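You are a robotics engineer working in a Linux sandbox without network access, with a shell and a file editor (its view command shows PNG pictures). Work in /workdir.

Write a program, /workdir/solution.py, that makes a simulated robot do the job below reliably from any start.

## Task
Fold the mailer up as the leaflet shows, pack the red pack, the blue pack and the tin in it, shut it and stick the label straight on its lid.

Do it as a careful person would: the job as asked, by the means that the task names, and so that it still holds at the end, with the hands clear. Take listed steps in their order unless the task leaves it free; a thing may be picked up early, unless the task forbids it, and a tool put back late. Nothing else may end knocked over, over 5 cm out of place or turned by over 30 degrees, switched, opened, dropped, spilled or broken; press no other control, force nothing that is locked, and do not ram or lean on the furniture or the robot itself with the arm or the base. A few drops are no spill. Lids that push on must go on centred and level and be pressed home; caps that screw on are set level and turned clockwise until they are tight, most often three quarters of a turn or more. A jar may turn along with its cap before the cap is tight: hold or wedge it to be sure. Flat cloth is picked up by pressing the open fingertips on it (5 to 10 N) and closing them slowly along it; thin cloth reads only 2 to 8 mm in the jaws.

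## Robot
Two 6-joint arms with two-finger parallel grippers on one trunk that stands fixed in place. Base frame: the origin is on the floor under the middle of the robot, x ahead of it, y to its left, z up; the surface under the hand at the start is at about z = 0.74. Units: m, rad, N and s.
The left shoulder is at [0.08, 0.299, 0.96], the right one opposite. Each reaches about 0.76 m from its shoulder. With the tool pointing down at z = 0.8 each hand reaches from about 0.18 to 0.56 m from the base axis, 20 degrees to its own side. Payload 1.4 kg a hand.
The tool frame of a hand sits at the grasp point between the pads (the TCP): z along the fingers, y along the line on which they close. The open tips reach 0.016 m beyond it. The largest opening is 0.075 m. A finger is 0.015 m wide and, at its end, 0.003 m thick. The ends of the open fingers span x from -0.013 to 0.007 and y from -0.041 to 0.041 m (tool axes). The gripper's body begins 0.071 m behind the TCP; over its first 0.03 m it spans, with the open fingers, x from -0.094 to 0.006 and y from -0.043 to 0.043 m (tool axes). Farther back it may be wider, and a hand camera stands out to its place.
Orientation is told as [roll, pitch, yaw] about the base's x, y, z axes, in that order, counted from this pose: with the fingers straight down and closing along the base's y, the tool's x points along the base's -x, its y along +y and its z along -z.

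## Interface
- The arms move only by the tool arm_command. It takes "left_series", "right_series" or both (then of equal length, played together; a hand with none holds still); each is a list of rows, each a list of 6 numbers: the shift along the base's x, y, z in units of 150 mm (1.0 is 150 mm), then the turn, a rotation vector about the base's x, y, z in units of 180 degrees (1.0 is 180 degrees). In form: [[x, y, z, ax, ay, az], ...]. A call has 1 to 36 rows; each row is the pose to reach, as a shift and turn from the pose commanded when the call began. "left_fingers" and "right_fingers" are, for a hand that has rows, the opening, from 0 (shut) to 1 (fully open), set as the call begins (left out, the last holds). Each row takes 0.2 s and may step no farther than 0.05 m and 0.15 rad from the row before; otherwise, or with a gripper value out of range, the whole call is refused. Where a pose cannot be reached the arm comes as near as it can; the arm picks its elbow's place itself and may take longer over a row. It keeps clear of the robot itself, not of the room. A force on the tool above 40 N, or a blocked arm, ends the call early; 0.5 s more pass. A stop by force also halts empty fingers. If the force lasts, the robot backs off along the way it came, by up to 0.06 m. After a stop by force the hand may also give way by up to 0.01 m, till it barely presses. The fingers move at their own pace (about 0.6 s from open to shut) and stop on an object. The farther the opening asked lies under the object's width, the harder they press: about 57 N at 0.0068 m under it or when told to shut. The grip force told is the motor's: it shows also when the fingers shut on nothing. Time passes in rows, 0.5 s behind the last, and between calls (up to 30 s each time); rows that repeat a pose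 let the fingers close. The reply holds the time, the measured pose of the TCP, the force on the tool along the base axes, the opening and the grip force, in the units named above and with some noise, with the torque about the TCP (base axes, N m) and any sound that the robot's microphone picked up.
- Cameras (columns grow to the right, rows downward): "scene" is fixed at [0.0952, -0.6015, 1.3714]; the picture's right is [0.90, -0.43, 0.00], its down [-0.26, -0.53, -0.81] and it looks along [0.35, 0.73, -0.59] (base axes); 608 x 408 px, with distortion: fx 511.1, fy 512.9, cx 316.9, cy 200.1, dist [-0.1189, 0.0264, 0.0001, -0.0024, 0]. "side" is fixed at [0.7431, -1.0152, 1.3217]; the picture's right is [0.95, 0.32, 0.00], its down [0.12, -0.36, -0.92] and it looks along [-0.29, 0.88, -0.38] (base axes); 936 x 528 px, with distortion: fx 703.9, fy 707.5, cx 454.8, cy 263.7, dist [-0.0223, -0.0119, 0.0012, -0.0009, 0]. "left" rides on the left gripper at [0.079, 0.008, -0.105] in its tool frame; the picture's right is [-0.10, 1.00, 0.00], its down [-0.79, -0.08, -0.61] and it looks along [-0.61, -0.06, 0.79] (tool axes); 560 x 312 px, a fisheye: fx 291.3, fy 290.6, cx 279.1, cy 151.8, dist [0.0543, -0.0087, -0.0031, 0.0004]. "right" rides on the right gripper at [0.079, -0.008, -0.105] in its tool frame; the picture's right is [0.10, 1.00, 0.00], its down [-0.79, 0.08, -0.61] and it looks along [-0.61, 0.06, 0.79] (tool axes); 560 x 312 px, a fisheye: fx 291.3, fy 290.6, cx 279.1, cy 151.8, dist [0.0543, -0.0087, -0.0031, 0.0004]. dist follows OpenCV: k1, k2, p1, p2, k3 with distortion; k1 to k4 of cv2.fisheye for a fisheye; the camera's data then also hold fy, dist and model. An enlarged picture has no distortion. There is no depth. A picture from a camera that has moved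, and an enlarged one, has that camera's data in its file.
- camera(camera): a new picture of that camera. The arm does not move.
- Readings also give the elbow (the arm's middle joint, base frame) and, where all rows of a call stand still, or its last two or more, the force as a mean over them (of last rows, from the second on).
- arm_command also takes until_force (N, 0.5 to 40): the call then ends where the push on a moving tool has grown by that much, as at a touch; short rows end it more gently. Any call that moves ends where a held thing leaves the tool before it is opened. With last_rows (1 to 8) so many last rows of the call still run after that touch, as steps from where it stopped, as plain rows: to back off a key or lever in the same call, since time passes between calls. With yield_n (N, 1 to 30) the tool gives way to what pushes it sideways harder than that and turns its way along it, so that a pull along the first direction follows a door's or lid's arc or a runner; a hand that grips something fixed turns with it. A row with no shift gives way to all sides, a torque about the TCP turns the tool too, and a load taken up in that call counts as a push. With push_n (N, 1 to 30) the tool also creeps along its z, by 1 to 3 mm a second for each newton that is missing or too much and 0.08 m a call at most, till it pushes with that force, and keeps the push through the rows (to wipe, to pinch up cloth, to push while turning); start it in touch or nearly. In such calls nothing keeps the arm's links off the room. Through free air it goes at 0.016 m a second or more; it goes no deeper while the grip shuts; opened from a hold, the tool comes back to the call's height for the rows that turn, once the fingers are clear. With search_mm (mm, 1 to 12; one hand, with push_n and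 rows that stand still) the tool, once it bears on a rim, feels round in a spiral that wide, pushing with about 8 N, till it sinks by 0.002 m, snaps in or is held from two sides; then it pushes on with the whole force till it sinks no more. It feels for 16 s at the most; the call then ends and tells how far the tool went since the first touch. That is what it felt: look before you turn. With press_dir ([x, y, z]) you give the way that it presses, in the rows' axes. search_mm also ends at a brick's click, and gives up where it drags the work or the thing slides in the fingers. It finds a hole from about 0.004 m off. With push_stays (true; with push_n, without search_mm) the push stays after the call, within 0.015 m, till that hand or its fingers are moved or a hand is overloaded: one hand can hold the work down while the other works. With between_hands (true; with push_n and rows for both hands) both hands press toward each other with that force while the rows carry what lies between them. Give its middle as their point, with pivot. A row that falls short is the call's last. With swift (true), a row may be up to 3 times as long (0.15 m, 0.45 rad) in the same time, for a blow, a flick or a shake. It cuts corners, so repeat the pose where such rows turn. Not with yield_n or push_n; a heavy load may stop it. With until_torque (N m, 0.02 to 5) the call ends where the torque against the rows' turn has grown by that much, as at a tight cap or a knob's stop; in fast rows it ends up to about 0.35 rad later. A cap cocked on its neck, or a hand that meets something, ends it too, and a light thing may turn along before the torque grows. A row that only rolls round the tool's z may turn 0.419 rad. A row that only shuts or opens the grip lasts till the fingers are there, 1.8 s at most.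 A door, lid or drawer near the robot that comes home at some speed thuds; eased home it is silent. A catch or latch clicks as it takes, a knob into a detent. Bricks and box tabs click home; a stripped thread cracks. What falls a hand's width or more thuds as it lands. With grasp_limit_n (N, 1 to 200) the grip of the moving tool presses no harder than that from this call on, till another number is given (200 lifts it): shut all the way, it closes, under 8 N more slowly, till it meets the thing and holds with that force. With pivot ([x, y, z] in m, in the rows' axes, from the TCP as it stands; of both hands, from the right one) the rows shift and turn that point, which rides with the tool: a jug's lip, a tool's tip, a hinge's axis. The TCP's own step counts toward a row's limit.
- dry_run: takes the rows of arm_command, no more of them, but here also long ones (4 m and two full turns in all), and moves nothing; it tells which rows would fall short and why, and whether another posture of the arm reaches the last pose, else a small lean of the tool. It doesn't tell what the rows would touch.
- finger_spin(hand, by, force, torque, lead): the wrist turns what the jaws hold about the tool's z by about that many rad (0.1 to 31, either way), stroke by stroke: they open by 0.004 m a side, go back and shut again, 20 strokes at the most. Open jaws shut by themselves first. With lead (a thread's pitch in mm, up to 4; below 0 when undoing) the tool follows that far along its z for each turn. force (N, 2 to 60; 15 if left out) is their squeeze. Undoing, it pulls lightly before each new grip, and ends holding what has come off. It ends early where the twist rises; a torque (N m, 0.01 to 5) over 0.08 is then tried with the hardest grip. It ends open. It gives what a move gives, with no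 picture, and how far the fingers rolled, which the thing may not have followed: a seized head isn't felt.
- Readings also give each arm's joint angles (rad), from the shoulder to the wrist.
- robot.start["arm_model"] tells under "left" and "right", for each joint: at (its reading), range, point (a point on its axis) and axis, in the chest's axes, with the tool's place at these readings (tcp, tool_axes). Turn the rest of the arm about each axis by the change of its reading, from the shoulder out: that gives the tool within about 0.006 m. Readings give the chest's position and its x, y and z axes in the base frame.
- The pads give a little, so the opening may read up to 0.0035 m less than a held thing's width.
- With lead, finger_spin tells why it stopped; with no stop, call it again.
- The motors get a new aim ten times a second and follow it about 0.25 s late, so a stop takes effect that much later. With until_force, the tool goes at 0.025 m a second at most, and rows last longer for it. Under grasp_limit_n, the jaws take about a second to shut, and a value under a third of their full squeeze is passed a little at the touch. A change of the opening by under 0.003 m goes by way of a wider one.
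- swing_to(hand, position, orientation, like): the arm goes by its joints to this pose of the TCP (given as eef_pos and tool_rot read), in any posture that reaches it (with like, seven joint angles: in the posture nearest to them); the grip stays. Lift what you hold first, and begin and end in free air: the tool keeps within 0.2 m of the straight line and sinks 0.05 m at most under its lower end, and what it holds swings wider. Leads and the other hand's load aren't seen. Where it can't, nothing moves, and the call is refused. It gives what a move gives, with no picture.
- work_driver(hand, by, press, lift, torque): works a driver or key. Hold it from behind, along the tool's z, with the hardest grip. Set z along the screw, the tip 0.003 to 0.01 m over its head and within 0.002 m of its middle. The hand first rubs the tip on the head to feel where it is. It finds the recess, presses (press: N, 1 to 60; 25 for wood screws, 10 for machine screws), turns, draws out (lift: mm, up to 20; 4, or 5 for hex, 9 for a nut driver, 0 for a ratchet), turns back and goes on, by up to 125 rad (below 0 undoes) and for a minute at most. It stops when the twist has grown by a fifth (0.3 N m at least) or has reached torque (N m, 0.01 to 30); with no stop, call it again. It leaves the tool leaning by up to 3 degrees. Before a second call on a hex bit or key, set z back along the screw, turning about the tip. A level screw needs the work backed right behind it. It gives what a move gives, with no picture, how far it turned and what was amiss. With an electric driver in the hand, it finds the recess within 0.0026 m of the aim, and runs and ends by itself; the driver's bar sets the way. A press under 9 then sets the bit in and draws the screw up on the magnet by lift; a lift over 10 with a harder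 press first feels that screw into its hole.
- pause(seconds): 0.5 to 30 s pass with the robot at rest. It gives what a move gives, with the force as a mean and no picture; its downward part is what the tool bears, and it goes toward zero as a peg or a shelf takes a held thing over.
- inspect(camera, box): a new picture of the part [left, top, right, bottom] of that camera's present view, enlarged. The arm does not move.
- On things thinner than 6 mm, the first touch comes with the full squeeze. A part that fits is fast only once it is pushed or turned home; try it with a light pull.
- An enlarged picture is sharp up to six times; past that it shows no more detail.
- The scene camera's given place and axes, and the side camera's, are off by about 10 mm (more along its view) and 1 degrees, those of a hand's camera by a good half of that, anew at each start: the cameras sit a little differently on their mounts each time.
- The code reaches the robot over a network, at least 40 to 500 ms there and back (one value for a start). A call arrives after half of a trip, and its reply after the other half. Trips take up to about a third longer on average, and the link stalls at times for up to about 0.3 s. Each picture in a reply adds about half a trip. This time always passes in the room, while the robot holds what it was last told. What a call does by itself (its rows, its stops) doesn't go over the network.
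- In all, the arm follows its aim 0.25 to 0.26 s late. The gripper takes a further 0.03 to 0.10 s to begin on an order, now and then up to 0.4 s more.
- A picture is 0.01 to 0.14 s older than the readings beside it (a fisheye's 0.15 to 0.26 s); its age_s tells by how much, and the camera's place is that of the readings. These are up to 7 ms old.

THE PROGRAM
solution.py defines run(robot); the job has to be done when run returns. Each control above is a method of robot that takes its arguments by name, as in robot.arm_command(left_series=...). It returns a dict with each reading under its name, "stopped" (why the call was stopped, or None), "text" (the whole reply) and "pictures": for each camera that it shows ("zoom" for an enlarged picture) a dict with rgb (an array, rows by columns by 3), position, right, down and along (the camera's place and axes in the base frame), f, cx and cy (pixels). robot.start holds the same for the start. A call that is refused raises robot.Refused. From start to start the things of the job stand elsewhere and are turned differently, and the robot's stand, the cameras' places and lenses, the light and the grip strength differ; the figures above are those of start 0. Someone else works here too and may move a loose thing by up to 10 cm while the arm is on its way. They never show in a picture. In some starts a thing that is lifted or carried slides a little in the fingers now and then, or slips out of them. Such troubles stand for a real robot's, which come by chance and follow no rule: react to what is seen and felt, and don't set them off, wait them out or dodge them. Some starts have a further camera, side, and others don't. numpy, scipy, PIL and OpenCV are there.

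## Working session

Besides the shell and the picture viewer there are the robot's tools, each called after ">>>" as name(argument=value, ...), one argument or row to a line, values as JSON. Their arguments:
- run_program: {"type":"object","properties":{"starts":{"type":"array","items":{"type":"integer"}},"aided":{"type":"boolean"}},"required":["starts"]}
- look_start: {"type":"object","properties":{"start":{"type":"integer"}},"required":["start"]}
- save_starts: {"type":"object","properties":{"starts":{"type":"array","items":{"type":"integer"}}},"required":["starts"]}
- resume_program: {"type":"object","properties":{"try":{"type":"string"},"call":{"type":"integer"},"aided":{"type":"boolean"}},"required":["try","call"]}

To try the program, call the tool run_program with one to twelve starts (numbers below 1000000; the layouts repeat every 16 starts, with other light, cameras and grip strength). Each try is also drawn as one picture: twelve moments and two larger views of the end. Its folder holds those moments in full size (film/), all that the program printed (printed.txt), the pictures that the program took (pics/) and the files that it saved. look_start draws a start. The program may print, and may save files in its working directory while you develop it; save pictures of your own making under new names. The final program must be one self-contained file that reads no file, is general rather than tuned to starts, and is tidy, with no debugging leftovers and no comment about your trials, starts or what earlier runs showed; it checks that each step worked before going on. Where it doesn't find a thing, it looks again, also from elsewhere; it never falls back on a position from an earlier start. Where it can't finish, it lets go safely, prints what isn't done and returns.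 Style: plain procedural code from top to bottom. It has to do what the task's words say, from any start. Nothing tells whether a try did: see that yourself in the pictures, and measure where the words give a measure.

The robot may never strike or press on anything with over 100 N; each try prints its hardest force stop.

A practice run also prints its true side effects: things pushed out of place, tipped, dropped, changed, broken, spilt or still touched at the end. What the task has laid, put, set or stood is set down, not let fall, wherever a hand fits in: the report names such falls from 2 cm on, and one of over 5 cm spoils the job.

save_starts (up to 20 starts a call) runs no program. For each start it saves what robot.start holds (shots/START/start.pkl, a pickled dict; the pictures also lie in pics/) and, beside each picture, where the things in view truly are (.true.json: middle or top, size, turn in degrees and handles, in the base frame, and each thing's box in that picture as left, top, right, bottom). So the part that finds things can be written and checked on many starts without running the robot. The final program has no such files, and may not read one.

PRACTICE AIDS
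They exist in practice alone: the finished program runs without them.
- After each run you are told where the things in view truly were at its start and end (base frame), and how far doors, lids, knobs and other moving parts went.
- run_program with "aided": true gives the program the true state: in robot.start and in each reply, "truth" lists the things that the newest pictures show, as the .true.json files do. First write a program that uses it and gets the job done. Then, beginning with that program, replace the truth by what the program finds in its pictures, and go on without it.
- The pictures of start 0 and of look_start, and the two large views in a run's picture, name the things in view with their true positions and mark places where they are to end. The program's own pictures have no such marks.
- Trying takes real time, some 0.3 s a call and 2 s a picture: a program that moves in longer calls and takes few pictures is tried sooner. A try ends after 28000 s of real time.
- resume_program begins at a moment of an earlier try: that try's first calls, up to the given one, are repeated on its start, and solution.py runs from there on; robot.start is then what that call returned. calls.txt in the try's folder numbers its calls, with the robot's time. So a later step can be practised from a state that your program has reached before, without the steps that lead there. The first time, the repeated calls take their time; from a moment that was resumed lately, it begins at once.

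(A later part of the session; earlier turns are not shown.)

```bash
cd /workdir; ls; ls src dev tmp runs; cat src/a_core.py
```

```text
dev
last
pics
runs
shots
solution.py
src
start0
tmp
dev:
__pycache__
base.py
card.py
load.py
opt.py

runs:
002_start0
003_start0
004_start12
005_start12
006_start12
007_start10
007_start12
008_start12
009_start12
010_start12
011_start12
012_start12
013_start12
014_start12
015_start12
016_start12
017_start12
018_start12
019_start12
020_start12
021_start12
022_start12
023_start12
024_start12

src:
a_core.py
b_card.py
c_calib.py
d_shapes.py
e_tools.py

tmp:
D12.pkl
a.jpg
a.png
b.png
dry.pkl
film0.jpg
geo.py
o1.py
ortho.png
ortho.py
plans.jpg
plans.py
s.py
scenes0.png
scenes1.png
stiff.pkl
t.py
v.py
"""Fold a roll-end mailer, pack it, shut it and label it."""
import cv2
import numpy as np
from scipy.optimize import least_squares
from scipy.spatial.transform import Rotation

HANDS = ('left', 'right')
TABLE = 0.74
HALF = 0.0015                                # half the card's thickness
DOWN = np.diag([-1.0, 1.0, -1.0])            # the tool's axes with the fingers straight down
JOINTS = [0, 1, 3, 4, 5, 6]                  # the readings that belong to real joints
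TIP = np.array([0.0005, 0.0, 0.016])         # the middle of the fingers' ends, in the tool frame
DEAD_BAND = np.radians([0.28, 0.7, 0.55, 0.45, 0.4, 0.35])
STIFFNESS = np.array([52, 75, 70, 21, 11, 10])   # of the joints, in N m per rad
S = {}                                       # all that is known of the robot and the scene


class Trouble(Exception):
    """A step that did not work."""


# ---------------------------------------------------------------- geometry

def turn(axis, degrees):
    return Rotation.from_rotvec(np.radians(degrees) * np.asarray(axis, float)).as_matrix()


def rx(degrees):
    return turn([1, 0, 0], degrees)


def ry(degrees):
    return turn([0, 1, 0], degrees)


def rz(degrees):
    return turn([0, 0, 1], degrees)


def pose(R, p):
    T = np.eye(4)
    T[:3, :3], T[:3, 3] = R, p
    return T


def shift(p):
    return pose(np.eye(3), p)


def inv(T):
    return pose(T[:3, :3].T, -T[:3, :3].T @ T[:3, 3])


def app(T, points):
    return np.asarray(points, float) @ T[:3, :3].T + T[:3, 3]


def unit(v):
    return np.asarray(v, float) / (np.linalg.norm(v, axis=-1, keepdims=True) + 1e-12)


def nudge(x, about):
    """A small shift x[:3] and turn x[3:] about a point."""
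    R = Rotation.from_rotvec(x[3:]).as_matrix()
    return pose(R, about - R @ about + x[:3])


def between(A, B):
    """The shift and the rotation vector that lead from pose(s) A to pose(s) B."""
    R = B[..., :3, :3] @ np.swapaxes(A[..., :3, :3], -1, -2)
    return np.concatenate([B[..., :3, 3] - A[..., :3, 3], Rotation.from_matrix(R).as_rotvec()], -1)


def blend(A, B, t):
    return nudge(t * between(A, B), A[:3, 3]) @ A


def heading(T):
    return np.degrees(np.arctan2(T[1, 0], T[0, 0]))


def wrap(degrees, period=360):
    return (degrees + period / 2) % period - period / 2


# ---------------------------------------------------------------- arms

def make_arm(start, hand):
    """The arm's model; its errors are zero until it is calibrated."""
    m, chest = start['arm_model'][hand], np.array(start['chest position'])
    axis = unit(np.array(m['axis'])[JOINTS])
    arm = dict(at=np.array(m['at'])[JOINTS], range=np.array(m['range'])[JOINTS], axis=axis,
               point=np.array(m['point'])[JOINTS] + chest, skew=np.array([np.cross(np.eye(3), a) for a in axis]),
               tcp=pose(Rotation.from_matrix(np.array(m['tool_axes']).T).as_matrix(), m['tcp'] + chest),
               base=np.eye(4), offset=np.zeros(6), sag=np.zeros(6), tip=shift(TIP), lead=np.zeros(6),
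               push=np.zeros(3), opening=0.075, load=np.zeros((0, 4)))
    arm['sent'] = read_pose(start, hand)
    arm['mount'] = inv(arm['sent'] @ arm['tip']) @ camera_pose(start['pictures'][hand])
    arm['aim'] = arm['at'].copy()
    return arm


def read_pose(reply, hand):
    return pose(Rotation.from_euler('xyz', reply[hand + '_tool_rot']).as_matrix() @ DOWN, reply[hand + '_eef_pos'])


def chain(arm, q):
    """For joint angles (..., 6): the TCP pose, and each joint's axis and a point on it."""
    q = np.asarray(q)
    T = np.broadcast_to(np.eye(4), q.shape[:-1] + (4, 4))
    axes, points = [], []
    for i in range(6):
        a, K, p = (q[..., i] - arm['at'][i])[..., None, None], arm['skew'][i], arm['point'][i]
        axes.append(T[..., :3, :3] @ arm['axis'][i])
        points.append(T[..., :3, :3] @ p + T[..., :3, 3])
        step = np.zeros(T.shape)
        step[..., :3, :3] = np.eye(3) + np.sin(a) * K + (1 - np.cos(a)) * (K @ K)
        step[..., :3, 3], step[..., 3, 3] = p - step[..., :3, :3] @ p, 1
        T = T @ step
    return T @ arm['tcp'], np.stack(axes, -2), np.stack(points, -2)


def gravity_load(arm, q):
    """Roughly the torque that the arm's own weight puts on each joint."""
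    T, axes, p = chain(arm, q)
    wrist, grip = (T @ [-0.044, 0, -0.165, 1])[..., :3], (T @ [-0.04, 0, -0.095, 1])[..., :3]
    middles = np.stack([p[..., 0, :], (p[..., 1, :] + p[..., 2, :]) / 2, (p[..., 2, :] + p[..., 3, :]) / 2,
                        p[..., 4, :], wrist, grip], -2)
    beyond = np.triu(np.ones((6, 6))) * [0, 1.4, 1.0, 0.45, 0.4, 0.7]
    lever = beyond @ middles - beyond.sum(1)[:, None] * p
    return (np.cross(lever, [0, 0, -9.81]) * axes).sum(-1)


def tip_pose(arm, q):
    """Where the fingertips truly are at these joint readings."""
    return arm['base'] @ chain(arm, q + arm['offset'] + arm['sag'] * gravity_load(arm, q))[0] @ arm['tip']


def solve_chain(arm, goal, q, rounds=40):
    """Joint angles for TCP pose(s), and how far they fall short."""
    q = np.broadcast_to(q, goal.shape[:-2] + (6,)).copy()
    weight = np.array([1, 1, 1, 0.2, 0.2, 0.2])
    low, high = arm['range'][:, 0] - 0.3, arm['range'][:, 1] + 0.3
    low[2] = 0.35
    for _ in range(rounds):
        T, axes, points = chain(arm, q)
        miss = between(T, goal) * weight
        if np.abs(miss).max() < 2e-5:
            break
        Jt = np.concatenate([np.cross(axes, T[..., None, :3, 3] - points), axes], -1) * weight
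        step = np.linalg.solve(Jt @ np.swapaxes(Jt, -1, -2) + 1e-4 * np.eye(6), Jt @ miss[..., None])[..., 0]
        q = np.clip(q + step * np.minimum(1, 0.4 / (np.abs(step).max(-1, keepdims=True) + 1e-9)), low, high)
    return q, np.linalg.norm(miss, axis=-1)


def solve(hand, goal, q=None):
    """Joint readings that put the fingertips at the pose(s), and the room left to the joints' ends (rad)."""
    arm = S[hand]
    q, miss = solve_chain(arm, inv(arm['base']) @ np.asarray(goal) @ inv(arm['tip']),
                          np.array([0.5, 0.5, 1.7, 0.6, 1.57, 0.0]) if q is None else q)
    q = q - arm['offset'] - arm['sag'] * gravity_load(arm, q)
    room = np.minimum(np.minimum(q - arm['range'][:, 0], arm['range'][:, 1] - q).min(-1), q[..., 2] - 0.45)
    return q, np.where(miss < 1e-3, room, -0.5 - 10 * miss)


def joints(hand):
    """The present joint readings, sharpened by the finer reading of the tool's pose."""
    reply = S['reply']
    return solve_chain(S[hand], read_pose(reply, hand), np.array(reply[hand + '_joint angles'])[JOINTS], 3)[0]


def where(hand):
    arm, q = S[hand], joints(hand)
    felt = np.array(S['reply'][hand + '_ft_force']) * arm['push'].any()
    return tip_pose(arm, q + 0.4 * arm['sag'] * joint_load(arm, q, felt))


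def aimed(hand):
    return tip_pose(S[hand], S[hand]['aim'])


def send(commands, **options):
    """Play rows of joint commands; a stop or a row out of reach is Trouble."""
    series = {h: np.concatenate([[S[h]['sent']], chain(S[h], np.array(q))[0]]) for h, q in commands.items()}
    rows = {h: [] for h in series}
    for i in range(len(next(iter(commands.values())))):
        steps = np.array([between(T[i], T[i + 1]) for T in series.values()])
        parts = 1 + int(max(np.linalg.norm(steps[:, :3], axis=1).max() / 0.049,
                            np.linalg.norm(steps[:, 3:], axis=1).max() / 0.148))
        for h, T in series.items():
            rows[h] += [blend(T[i], T[i + 1], (k + 1) / parts) for k in range(parts)]
    for first in range(0, len(next(iter(rows.values()))), 36):
        call = dict(options)
        for h in rows:
            part = np.array(rows[h][first:first + 36])
            call[h + '_series'] = (between(S[h]['sent'], part) / ([0.15] * 3 + [np.pi] * 3)).tolist()
            call[h + '_fingers'] = float(np.clip(S[h]['opening'] / 0.075, 0, 1))
            S[h]['sent'] = part[-1]
        reply = S['reply'] = S['robot'].arm_command(**call)
        short = [f'{key}: {reply[key]}' for key in reply if 'out of reach' in key]
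        if reply['stopped'] or short:
            for h in rows:
                S[h].update(sent=read_pose(reply, h), aim=joints(h), lead=np.zeros(6), push=np.zeros(3))
            raise Trouble(f"the arm stopped ({reply['stopped'] or short[0]})")


def joint_load(arm, q, force):
    """The joint torques of a force at the fingertips."""
    T, axes, points = chain(arm, q)
    return np.cross(axes, app(T, TIP) - points) @ force


def follow(tracks, pushes=None, wait=0, **options):
    """Run along joint tracks. Each command leads by the joint's dead band and by what it gives under the push."""
    commands = {}
    for h, track in tracks.items():
        arm, commands[h] = S[h], []
        for i in list(range(len(track))) + [-1] * wait:
            arm['lead'] = np.clip(arm['lead'] + 4 * (track[i] - arm['aim']), -DEAD_BAND, DEAD_BAND)
            arm['aim'], arm['push'] = track[i], pushes[h][i] if pushes else arm['push']
            q = arm['aim'] + arm['lead'] + joint_load(arm, arm['aim'], arm['push']) / STIFFNESS
            commands[h].append(np.clip(q, arm['range'][:, 0] + 0.003, arm['range'][:, 1] - 0.003))
    send(commands, **options)


def move(paths, speed=0.1, spin=0.6, **options):
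    """Take the fingertips of one or both hands straight through lists of poses, or of (pose, force to push with)."""
    last = {h: (aimed(h), S[h]['push']) for h in paths}
    rows, pushes = {h: [] for h in paths}, {h: [] for h in paths}
    for i in range(max(map(len, paths.values()))):
        goal = {h: path[min(i, len(path) - 1)] for h, path in paths.items()}
        goal = {h: g if isinstance(g, tuple) else (g, np.zeros(3)) for h, g in goal.items()}
        steps = np.array([np.r_[between(last[h][0], goal[h][0]), goal[h][1] - last[h][1]] for h in paths])
        count = 1 + int(5 * (np.linalg.norm(steps.reshape(-1, 3, 3), axis=2) / [speed, spin, 20]).max())
        for h in paths:
            rows[h] += [blend(last[h][0], goal[h][0], (k + 1) / count) for k in range(count)]
            pushes[h] += list(np.linspace(last[h][1], goal[h][1], count + 1)[1:])
        last = goal
    tracks = {}
    for h in paths:
        tracks[h], room = solve(h, rows[h], S[h]['aim'])
        if room.min() < -0.1:
            raise Trouble(f'the {h} hand cannot reach {rows[h][room.argmin()][:3, 3].round(3)}')
    follow(tracks, pushes, **options)


def settle(hands, within=0.0012, rounds=3):
    """In free air, correct the commands until the fingertips are where they are aimed."""
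    for _ in range(rounds):
        commands = {}
        for h in hands:
            arm = S[h]
            if np.linalg.norm(between(where(h), aimed(h))[:3]) > within:
                miss = arm['aim'] - joints(h)
                pull = np.clip((arm['lead'] + miss) * np.sign(miss), 0.7 * DEAD_BAND, 3 * DEAD_BAND) * np.sign(miss)
                arm['lead'] = np.where(np.abs(miss) > 0.0015, pull, arm['lead'])
                commands[h] = [np.clip(arm['aim'] + arm['lead'], arm['range'][:, 0] + 0.003, arm['range'][:, 1] - 0.003)]
        if not commands:
            break
        send(commands)


def fingers(openings, **options):
    for h, opening in openings.items():
        S[h]['opening'] = opening
    follow({h: [S[h]['aim']] for h in openings}, wait=2, **options)


# ---------------------------------------------------------------- cameras

def camera_pose(picture):
    R = Rotation.from_matrix(np.array([picture['right'], picture['down'], picture['along']], float).T)
    return pose(R.as_matrix(), picture['position'])


def look(camera):
    """A new picture, with the camera's calibrated pose under 'pose'."""
    picture = S['robot'].camera(camera=camera)['pictures'][camera]
    picture['camera'] = camera
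    picture['joints'] = {h: joints(h) for h in HANDS}
    picture['widths'] = {h: S['reply'][h + '_width'] for h in HANDS}
    if camera in HANDS:
        picture['pose'] = where(camera) @ S[camera]['mount']
    else:
        picture['pose'] = S['fixed'].setdefault(camera, camera_pose(picture))
    return picture


def project(picture, points, C=None):
    X = app(inv(picture['pose'] if C is None else C), points)
    if picture.get('model') == 'fisheye':
        r = np.hypot(X[..., 0], X[..., 1]) + 1e-12
        t = np.arctan2(r, X[..., 2])
        scale = t * np.polyval(list(picture['dist'])[::-1] + [1], np.minimum(t * t, 2.5)) / r
        x, y = X[..., 0] * scale, X[..., 1] * scale
    else:
        k1, k2, p1, p2, k3 = picture.get('dist', np.zeros(5))
        x, y = X[..., 0] / np.maximum(X[..., 2], 1e-3), X[..., 1] / np.maximum(X[..., 2], 1e-3)
        r2 = np.minimum(x * x + y * y, 1.0)
        scale = 1 + r2 * (k1 + r2 * (k2 + r2 * k3))
        x, y = x * scale + 2 * p1 * x * y + p2 * (r2 + 2 * x * x), y * scale + p1 * (r2 + 2 * y * y) + 2 * p2 * x * y
    return np.stack([picture['f'] * x + picture['cx'], picture.get('fy', picture['f']) * y + picture['cy']], -1)


def in_view(picture, pixels, margin=3):
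    return ((pixels > margin) & (pixels < np.array(picture['rgb'].shape[1::-1]) - 1 - margin)).all(-1)


def sample(image, pixels):
    pixels = pixels.astype(np.float32)
    return cv2.remap(image, pixels[..., 0], pixels[..., 1], cv2.INTER_LINEAR, borderMode=cv2.BORDER_REPLICATE)


def smooth(picture):
    if 'smooth' not in picture:
        picture['smooth'] = cv2.GaussianBlur(picture['rgb'].astype(np.float32), (0, 0), 0.7)
    return picture['smooth']


def level_grid(low, high, cell, z):
    """Points of a level plane, with x along the rows and y along the columns."""
    x, y = np.meshgrid(np.arange(low[0], high[0], cell), np.arange(low[1], high[1], cell), indexing='ij')
    return np.stack([x, y, np.full(x.shape, z)], -1)


def plan_view(picture, grid):
    """The picture's colours at a grid of points, and which of them it sees."""
    pixels = project(picture, grid)
    return sample(smooth(picture), pixels), in_view(picture, pixels)
```

```bash
cd /workdir; cat src/b_card.py src/c_calib.py
```

```text
# ---------------------------------------------------------------- the mailer's shape
# Its frame: origin in the middle of the floor, u toward the lid, v to the left, w up.

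def make_panels():
    """name: (parent, point on the crease, the crease's axis, outline), in mm on the flat blank."""
    def mirrored(half):
        return half + [(u, -v) for u, v in half[::-1]]
    ear = [(59.5, 92.5), (111.5, 92.5), (110, 119), (96.3, 143.8), (63.5, 143.8), (59.5, 139.8)]
    inner = [(53.3, 160.5), (50.7, 215.2), (40, 215.2), (37.5, 218), (21.5, 218), (19, 215.2)]
    panels = {
        'floor': (None, (0, 0), (1, 0), mirrored([(56.5, 95.8), (-56.5, 95.8)])),
        'front': ('floor', (-56.5, 0), (0, 1),
                  mirrored([(-56.5, 92.5), (-113.8, 92.5), (-113.8, 10.3), (-106.5, 7.3), (-103.7, 2)])),
        'back': ('floor', (56.5, 0), (0, -1), mirrored([(114.3, 92.5), (56.5, 92.5)])),
        'lid': ('back', (114.3, 0), (0, -1), mirrored([(223.8, 84.3), (114.3, 84.3)])),
        'tuck': ('lid', (223.8, 0), (0, -1), mirrored([(275, 58), (272, 69), (264, 77), (253, 79.5), (223.8, 79.5)]))}
    for side, s in (('L', 1), ('R', -1)):
        for name, parent, v, shape in (
                ('front ear', 'front', 92.5, [(-u, v) for u, v in ear[::-1]]),
                ('back ear', 'back', 92.5, ear),
                ('outer', 'floor', 95.8, [(56, 95.8), (57.8, 99), (57.8, 153.8), (-57.8, 153.8), (-57.8, 99), (-56, 95.8)]),
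                ('top', 'outer ' + side, 153.8, [(53.4, 153.8), (53.4, 160.5), (-53.4, 160.5), (-53.4, 153.8)]),
                ('inner', 'top ' + side, 160.5, inner + [(-u, v) for u, v in inner[::-1]]),
                ('wing', 'lid', 84.3, [(216.5, 84.3), (199, 132.5), (162.5, 132.5), (143, 120), (131, 110.5),
                                       (123, 101.5), (119, 93), (117, 84.3)])):
            panels[name + ' ' + side] = (parent, (0, s * v), (s, 0), [(a, s * b) for a, b in shape][::s])
    return panels


PANELS = make_panels()


def make_rim(step=4):
    """Points along all panels' outlines: place, outward normal, panel, and whether it is the blank's outer edge."""
    shapes = [np.float32(panel[3]) for panel in PANELS.values()]
    rim = []
    for index, shape in enumerate(shapes):
        for a, b in zip(shape, np.roll(shape, -1, 0)):
            count, normal = int(np.linalg.norm(b - a) / step), unit([b[1] - a[1], a[0] - b[0]])
            for k in range(count):
                p = a + (k + 0.5) / count * (b - a)
                free = all(cv2.pointPolygonTest(other, (p + 3.5 * normal).tolist(), False) < 0 for other in shapes)
                rim.append((np.append(p, 0) / 1000, np.append(normal, 0), index, free))
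    return [np.array(column) for column in zip(*rim)]


RIM, RIM_NORMAL, RIM_PANEL, RIM_FREE = make_rim()


def lying(x, y, degrees):
    return pose(rz(degrees), [x, y, TABLE + HALF])


def panel_frames(box, angles):
    """For each panel, the motion that takes it from the flat blank to its place."""
    frames = {'floor': box}
    for name, (parent, point, axis, _) in list(PANELS.items())[1:]:
        fold = np.radians(angles.get(name, 0)) * np.array([0, 0, 0, *axis, 0])
        frames[name] = frames[parent] @ nudge(fold, np.array([*point, 0]) / 1000)
    return frames


# ---------------------------------------------------------------- finding the blank

def brownness(rgb):
    return np.log((rgb[..., 0] + 8) / (rgb[..., 2] + 8))


def match_blank(picture):
    """The blank's rough pose, from the brown patch that it makes on the table, and the share of it that is seen."""
    cell = 0.005
    grid = level_grid((0.0, -0.6), (1.0, 0.6), cell, TABLE)
    rgb, seen = plan_view(picture, grid)
    hue = (rgb[..., 1] - rgb[..., 2]) / np.maximum(rgb[..., 0] - rgb[..., 2], 1)
    brown = brownness(rgb)
    plain = np.percentile(brown[seen & (rgb[..., 1] > 90)], 40)
    card = np.clip((brown - plain - 0.15) / 0.15, 0, 1) * seen * (hue > 0.25) * (hue < 0.85)
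    best = (-np.inf, None)
    for angle in range(0, 360, 3):
        stencil = np.zeros((121, 121), np.float32)
        for panel in PANELS.values():
            corners = np.array(panel[3]) @ rz(angle)[:2, :2].T / 1000 / cell + 60
            cv2.fillPoly(stencil, [np.int32(corners[:, ::-1] * 16)], 1.0, shift=4)
        weights = (2 * stencil - cv2.dilate(stencil, np.ones((9, 9)))) / stencil.sum()
        score = cv2.filter2D(card.astype(np.float32), -1, weights, borderType=cv2.BORDER_CONSTANT)
        if score.max() > best[0]:
            best = (score.max(), lying(*grid[np.unravel_index(score.argmax(), score.shape)][:2], angle))
    return best[1], best[0]


def blank_edges(picture, C, box, reach):
    """Points of the flat blank's outline, the pixels where the picture shows them, and the edge's normals there."""
    points, outward = app(box, RIM[RIM_FREE]), RIM_NORMAL[RIM_FREE] @ box[:3, :3].T
    points[:, 2] -= HALF * np.sign(((C[:3, 3] - points) * outward).sum(1))
    pixels = project(picture, points, C)
    along = project(picture, points + 1e-3 * np.cross([0, 0, 1], outward), C) - pixels
    normals = unit(along[:, ::-1] * [-1, 1])
    steps = np.arange(-reach - 6, reach + 6.1, 0.5)
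    profile = sample(smooth(picture), pixels[:, None] + steps[:, None] * normals[:, None])
    brown, rise = brownness(profile), np.gradient(profile[..., 2], axis=1)[:, 12:-12]
    score = rise * np.clip((brown[:, :-24] - brown[:, 20:-4] - 0.08) / 0.1, 0, 1)
    i, k = np.arange(len(score)), np.clip(score.argmax(1), 1, score.shape[1] - 2)
    before, peak, after = rise[i, k - 1], rise[i, k], rise[i, k + 1]
    found = steps[12 + k] + np.clip(0.25 * (before - after) / (before - 2 * peak + after - 1e-6), -0.5, 0.5)
    hits = pixels + found[:, None] * normals
    good = (score[i, k] > 2.0) & in_view(picture, hits)
    return points[good], hits[good], normals[good]


def sight_blank(picture, box, reaches):
    """The camera pose from which a blank at 'box' looks as in this picture, the fit's weights, and its support."""
    start, x = picture['pose'], np.zeros(6)
    for reach in reaches:
        points, hits, normals = blank_edges(picture, nudge(x, start[:3, 3]) @ start, box, reach)

        def misses(x):
            off = project(picture, points, nudge(x, start[:3, 3]) @ start) - hits
            return np.r_[(off * normals).sum(1), x * reach / ([0.1] * 3 + [0.4] * 3)]
        fit = least_squares(misses, x, loss='cauchy', f_scale=reach / 5, x_scale=[0.001] * 3 + [0.005] * 3, max_nfev=12)
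        x = fit.x
    weights = np.linalg.cholesky(np.linalg.inv(np.linalg.inv(fit.jac.T @ fit.jac + np.eye(6))
                                               + np.diag([0.0005] * 3 + [0.0015] * 3) ** 2)).T
    return nudge(x, start[:3, 3]) @ start, weights, int((np.abs(fit.fun[:-6]) < 0.6).sum())
# ---------------------------------------------------------------- calibration

def side_of(hand):
    return 1 if hand == 'left' else -1


def other(hand):
    return 'right' if hand == 'left' else 'left'


def swing(goals, rate=0.9):
    """Go to joint readings along straight lines in joint space."""
    count = 2 + int(5 * max(np.abs(q - S[h]['aim']).max() for h, q in goals.items()) / rate)
    follow({h: np.linspace(S[h]['aim'], q, count)[1:] for h, q in goals.items()})


def parked(hand):
    return solve(hand, pose(rz(-20 * side_of(hand)) @ DOWN, [0.3, 0.38 * side_of(hand), 0.96]))[0]


def find_blank():
    """The blank's rough pose from a fixed camera, or failing that from a hand's."""
    for camera in [c for c in ('scene', 'side') if c in S['robot'].start['pictures']] + list(HANDS):
        box, share = match_blank(look(camera))
        if share > 0.5:
            return box
    raise Trouble('the flat mailer was not found')


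def survey_postures(hand, box, count):
    """Widely different postures, well above all things, from which the hand's camera sees much of the blank."""
    s, rng = side_of(hand), np.random.default_rng(0)
    goals = np.array([pose(rz(-s * rng.uniform(-50, 130)) @ ry(rng.uniform(-40, 25)) @ rx(rng.uniform(-45, 45)) @ DOWN,
                           [rng.uniform(0.27, 0.52), s * rng.uniform(-0.08, 0.26), TABLE + rng.uniform(0.11, 0.15)])
                      for _ in range(500)])
    q, room = solve(hand, goals)
    picture, rim = S['robot'].start['pictures'][hand], app(box, RIM[RIM_FREE])
    pixels = np.array([project(picture, rim, goal @ S[hand]['mount']) for goal in goals])
    seen = (in_view(picture, pixels, 15) & (pixels[..., 1] < 230)).mean(1) * (room > 0.12) * (q[:, 2] < 2.2)
    q = q[np.argsort(-seen)[:90]]
    chosen = [S[hand]['aim']]
    for _ in range(count):
        gaps = np.linalg.norm((q[:, None] - chosen) * [2, 1, 1, 1, 1.5, 0.7], axis=2).min(1)
        chosen.append(q[gaps.argmax()])
    return sorted(chosen[1:], key=lambda posture: posture[5])


def fingertip_pixels(hand, pictures):
    """Where the open fingers' near corners stand in the hand's pictures."""
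    gray = np.percentile([smooth(p).mean(2) for p in pictures], 60, axis=0).astype(np.float32)
    corners = np.array([[0.005, s * (pictures[0]['widths'][hand] / 2 + 0.0012), 0] for s in (-1, 1)])
    pixels = []
    for x0, y0 in np.int32(project(pictures[0], corners, S[hand]['mount'])) - 30:
        window = cv2.resize(gray[y0:y0 + 65, x0:x0 + 60], None, fx=4, fy=4, interpolation=cv2.INTER_CUBIC)
        level = 0.6 * np.percentile(window[-30:], 10) + 0.4 * np.median(window[:60])
        labels = cv2.connectedComponents(np.uint8(window < level))[1]
        rows, columns = np.nonzero(labels == np.bincount(labels[-1], minlength=2)[1:].argmax() + 1)
        pixels.append([x0 + columns[rows < rows.min() + 12].mean() / 4 - 0.375, y0 + rows.min() / 4 - 0.5])
    return corners, np.array(pixels)


def set_errors(hand, x):
    """Put 25 error values into the arm's model: base, joint offsets, sag, camera mount and fingertips."""
    arm = S[hand]
    arm['base'] = nudge(x[:6], arm['point'][0])
    arm['offset'], arm['sag'] = x[6:12], np.r_[0, x[12:16], 0]
    arm['tip'] = shift(TIP + x[22:25])
    arm['mount'] = nudge(x[16:22], arm['told mount'][:3, 3]) @ arm['told mount']


def fit_arms():
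    """Fit both arms' errors, and the places where the blank lay, to all sightings of it."""
    spread = np.r_[[0.004] * 3, [0.012] * 3, np.radians([0.7, 0.7, 1, 2, 2, 2.5]), np.radians([0.05, 0.08, 0.3, 0.5]),
                   [0.005] * 3, [0.007] * 3, [0.001] * 3]
    usual = np.r_[np.zeros(12), np.radians([0.03, 0.12, 0.5, 0.9]), np.zeros(9)]
    boxes = S['blank places']

    def misses(x):
        places = np.array([lying(*(p * [0.02, 0.02, 3] + [b[0, 3], b[1, 3], heading(b)]))
                           for p, b in zip(x[50:].reshape(-1, 3), boxes)])
        out = [x[:50], 0.2 * x[50:]]
        for hand, errors in zip(HANDS, x[:50].reshape(2, 25)):
            set_errors(hand, usual + errors * spread)
            arm = S[hand]
            q, place, seen_from, weights = map(np.array, zip(*arm['sightings']))
            off = between(places[place] @ seen_from, tip_pose(arm, q) @ arm['mount'])
            out.append((weights @ off[..., None]).ravel())
            corners, pixels = arm['fingertips']
            out.append((project(S['robot'].start['pictures'][hand], corners, arm['mount']) - pixels).ravel() / 0.3)
        return np.concatenate(out), places
    fit = least_squares(lambda x: misses(x)[0], np.zeros(50 + 3 * len(boxes)), max_nfev=4)
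    fit = least_squares(lambda x: misses(x)[0], fit.x, loss='soft_l1', f_scale=2.0, max_nfev=4)
    S['blank places'] = list(misses(fit.x)[1])
    S['box'] = S['blank places'][-1]
    S['fit'] = fit.x, fit.fun, spread, usual  #DEV


def add_sighting(hand, reaches):
    picture = look(hand)
    C, weights, support = sight_blank(picture, S['blank places'][-1], reaches)
    print(hand, 'support', support)  #DEV
    if support > 70:
        S[hand]['sightings'].append((picture['joints'][hand], len(S['blank places']) - 1,
                                     inv(S['blank places'][-1]) @ C, weights))
    return picture


def calibrate():
    """Use the flat blank as a target to learn where each hand and its camera truly are."""
    swing({h: parked(h) for h in HANDS})
    S['blank places'] = [find_blank()]
    for hand in HANDS:
        arm, pictures = S[hand], []
        arm['sightings'], arm['told mount'] = [], arm['mount']
        for q in survey_postures(hand, S['blank places'][-1], 8):
            swing({hand: q})
            S['reply'] = S['robot'].pause(seconds=0.5)
            pictures.append(add_sighting(hand, (36, 18, 8, 4, 2)))
        arm['fingertips'] = fingertip_pixels(hand, pictures)
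        swing({hand: parked(hand)})
    fit_arms()


def begin(robot):
    S.clear()
    S.update(robot=robot, reply=robot.start, fixed={}, angles={}, things={}, sounds=[])
    for hand in HANDS:
        S[hand] = make_arm(robot.start, hand)
```

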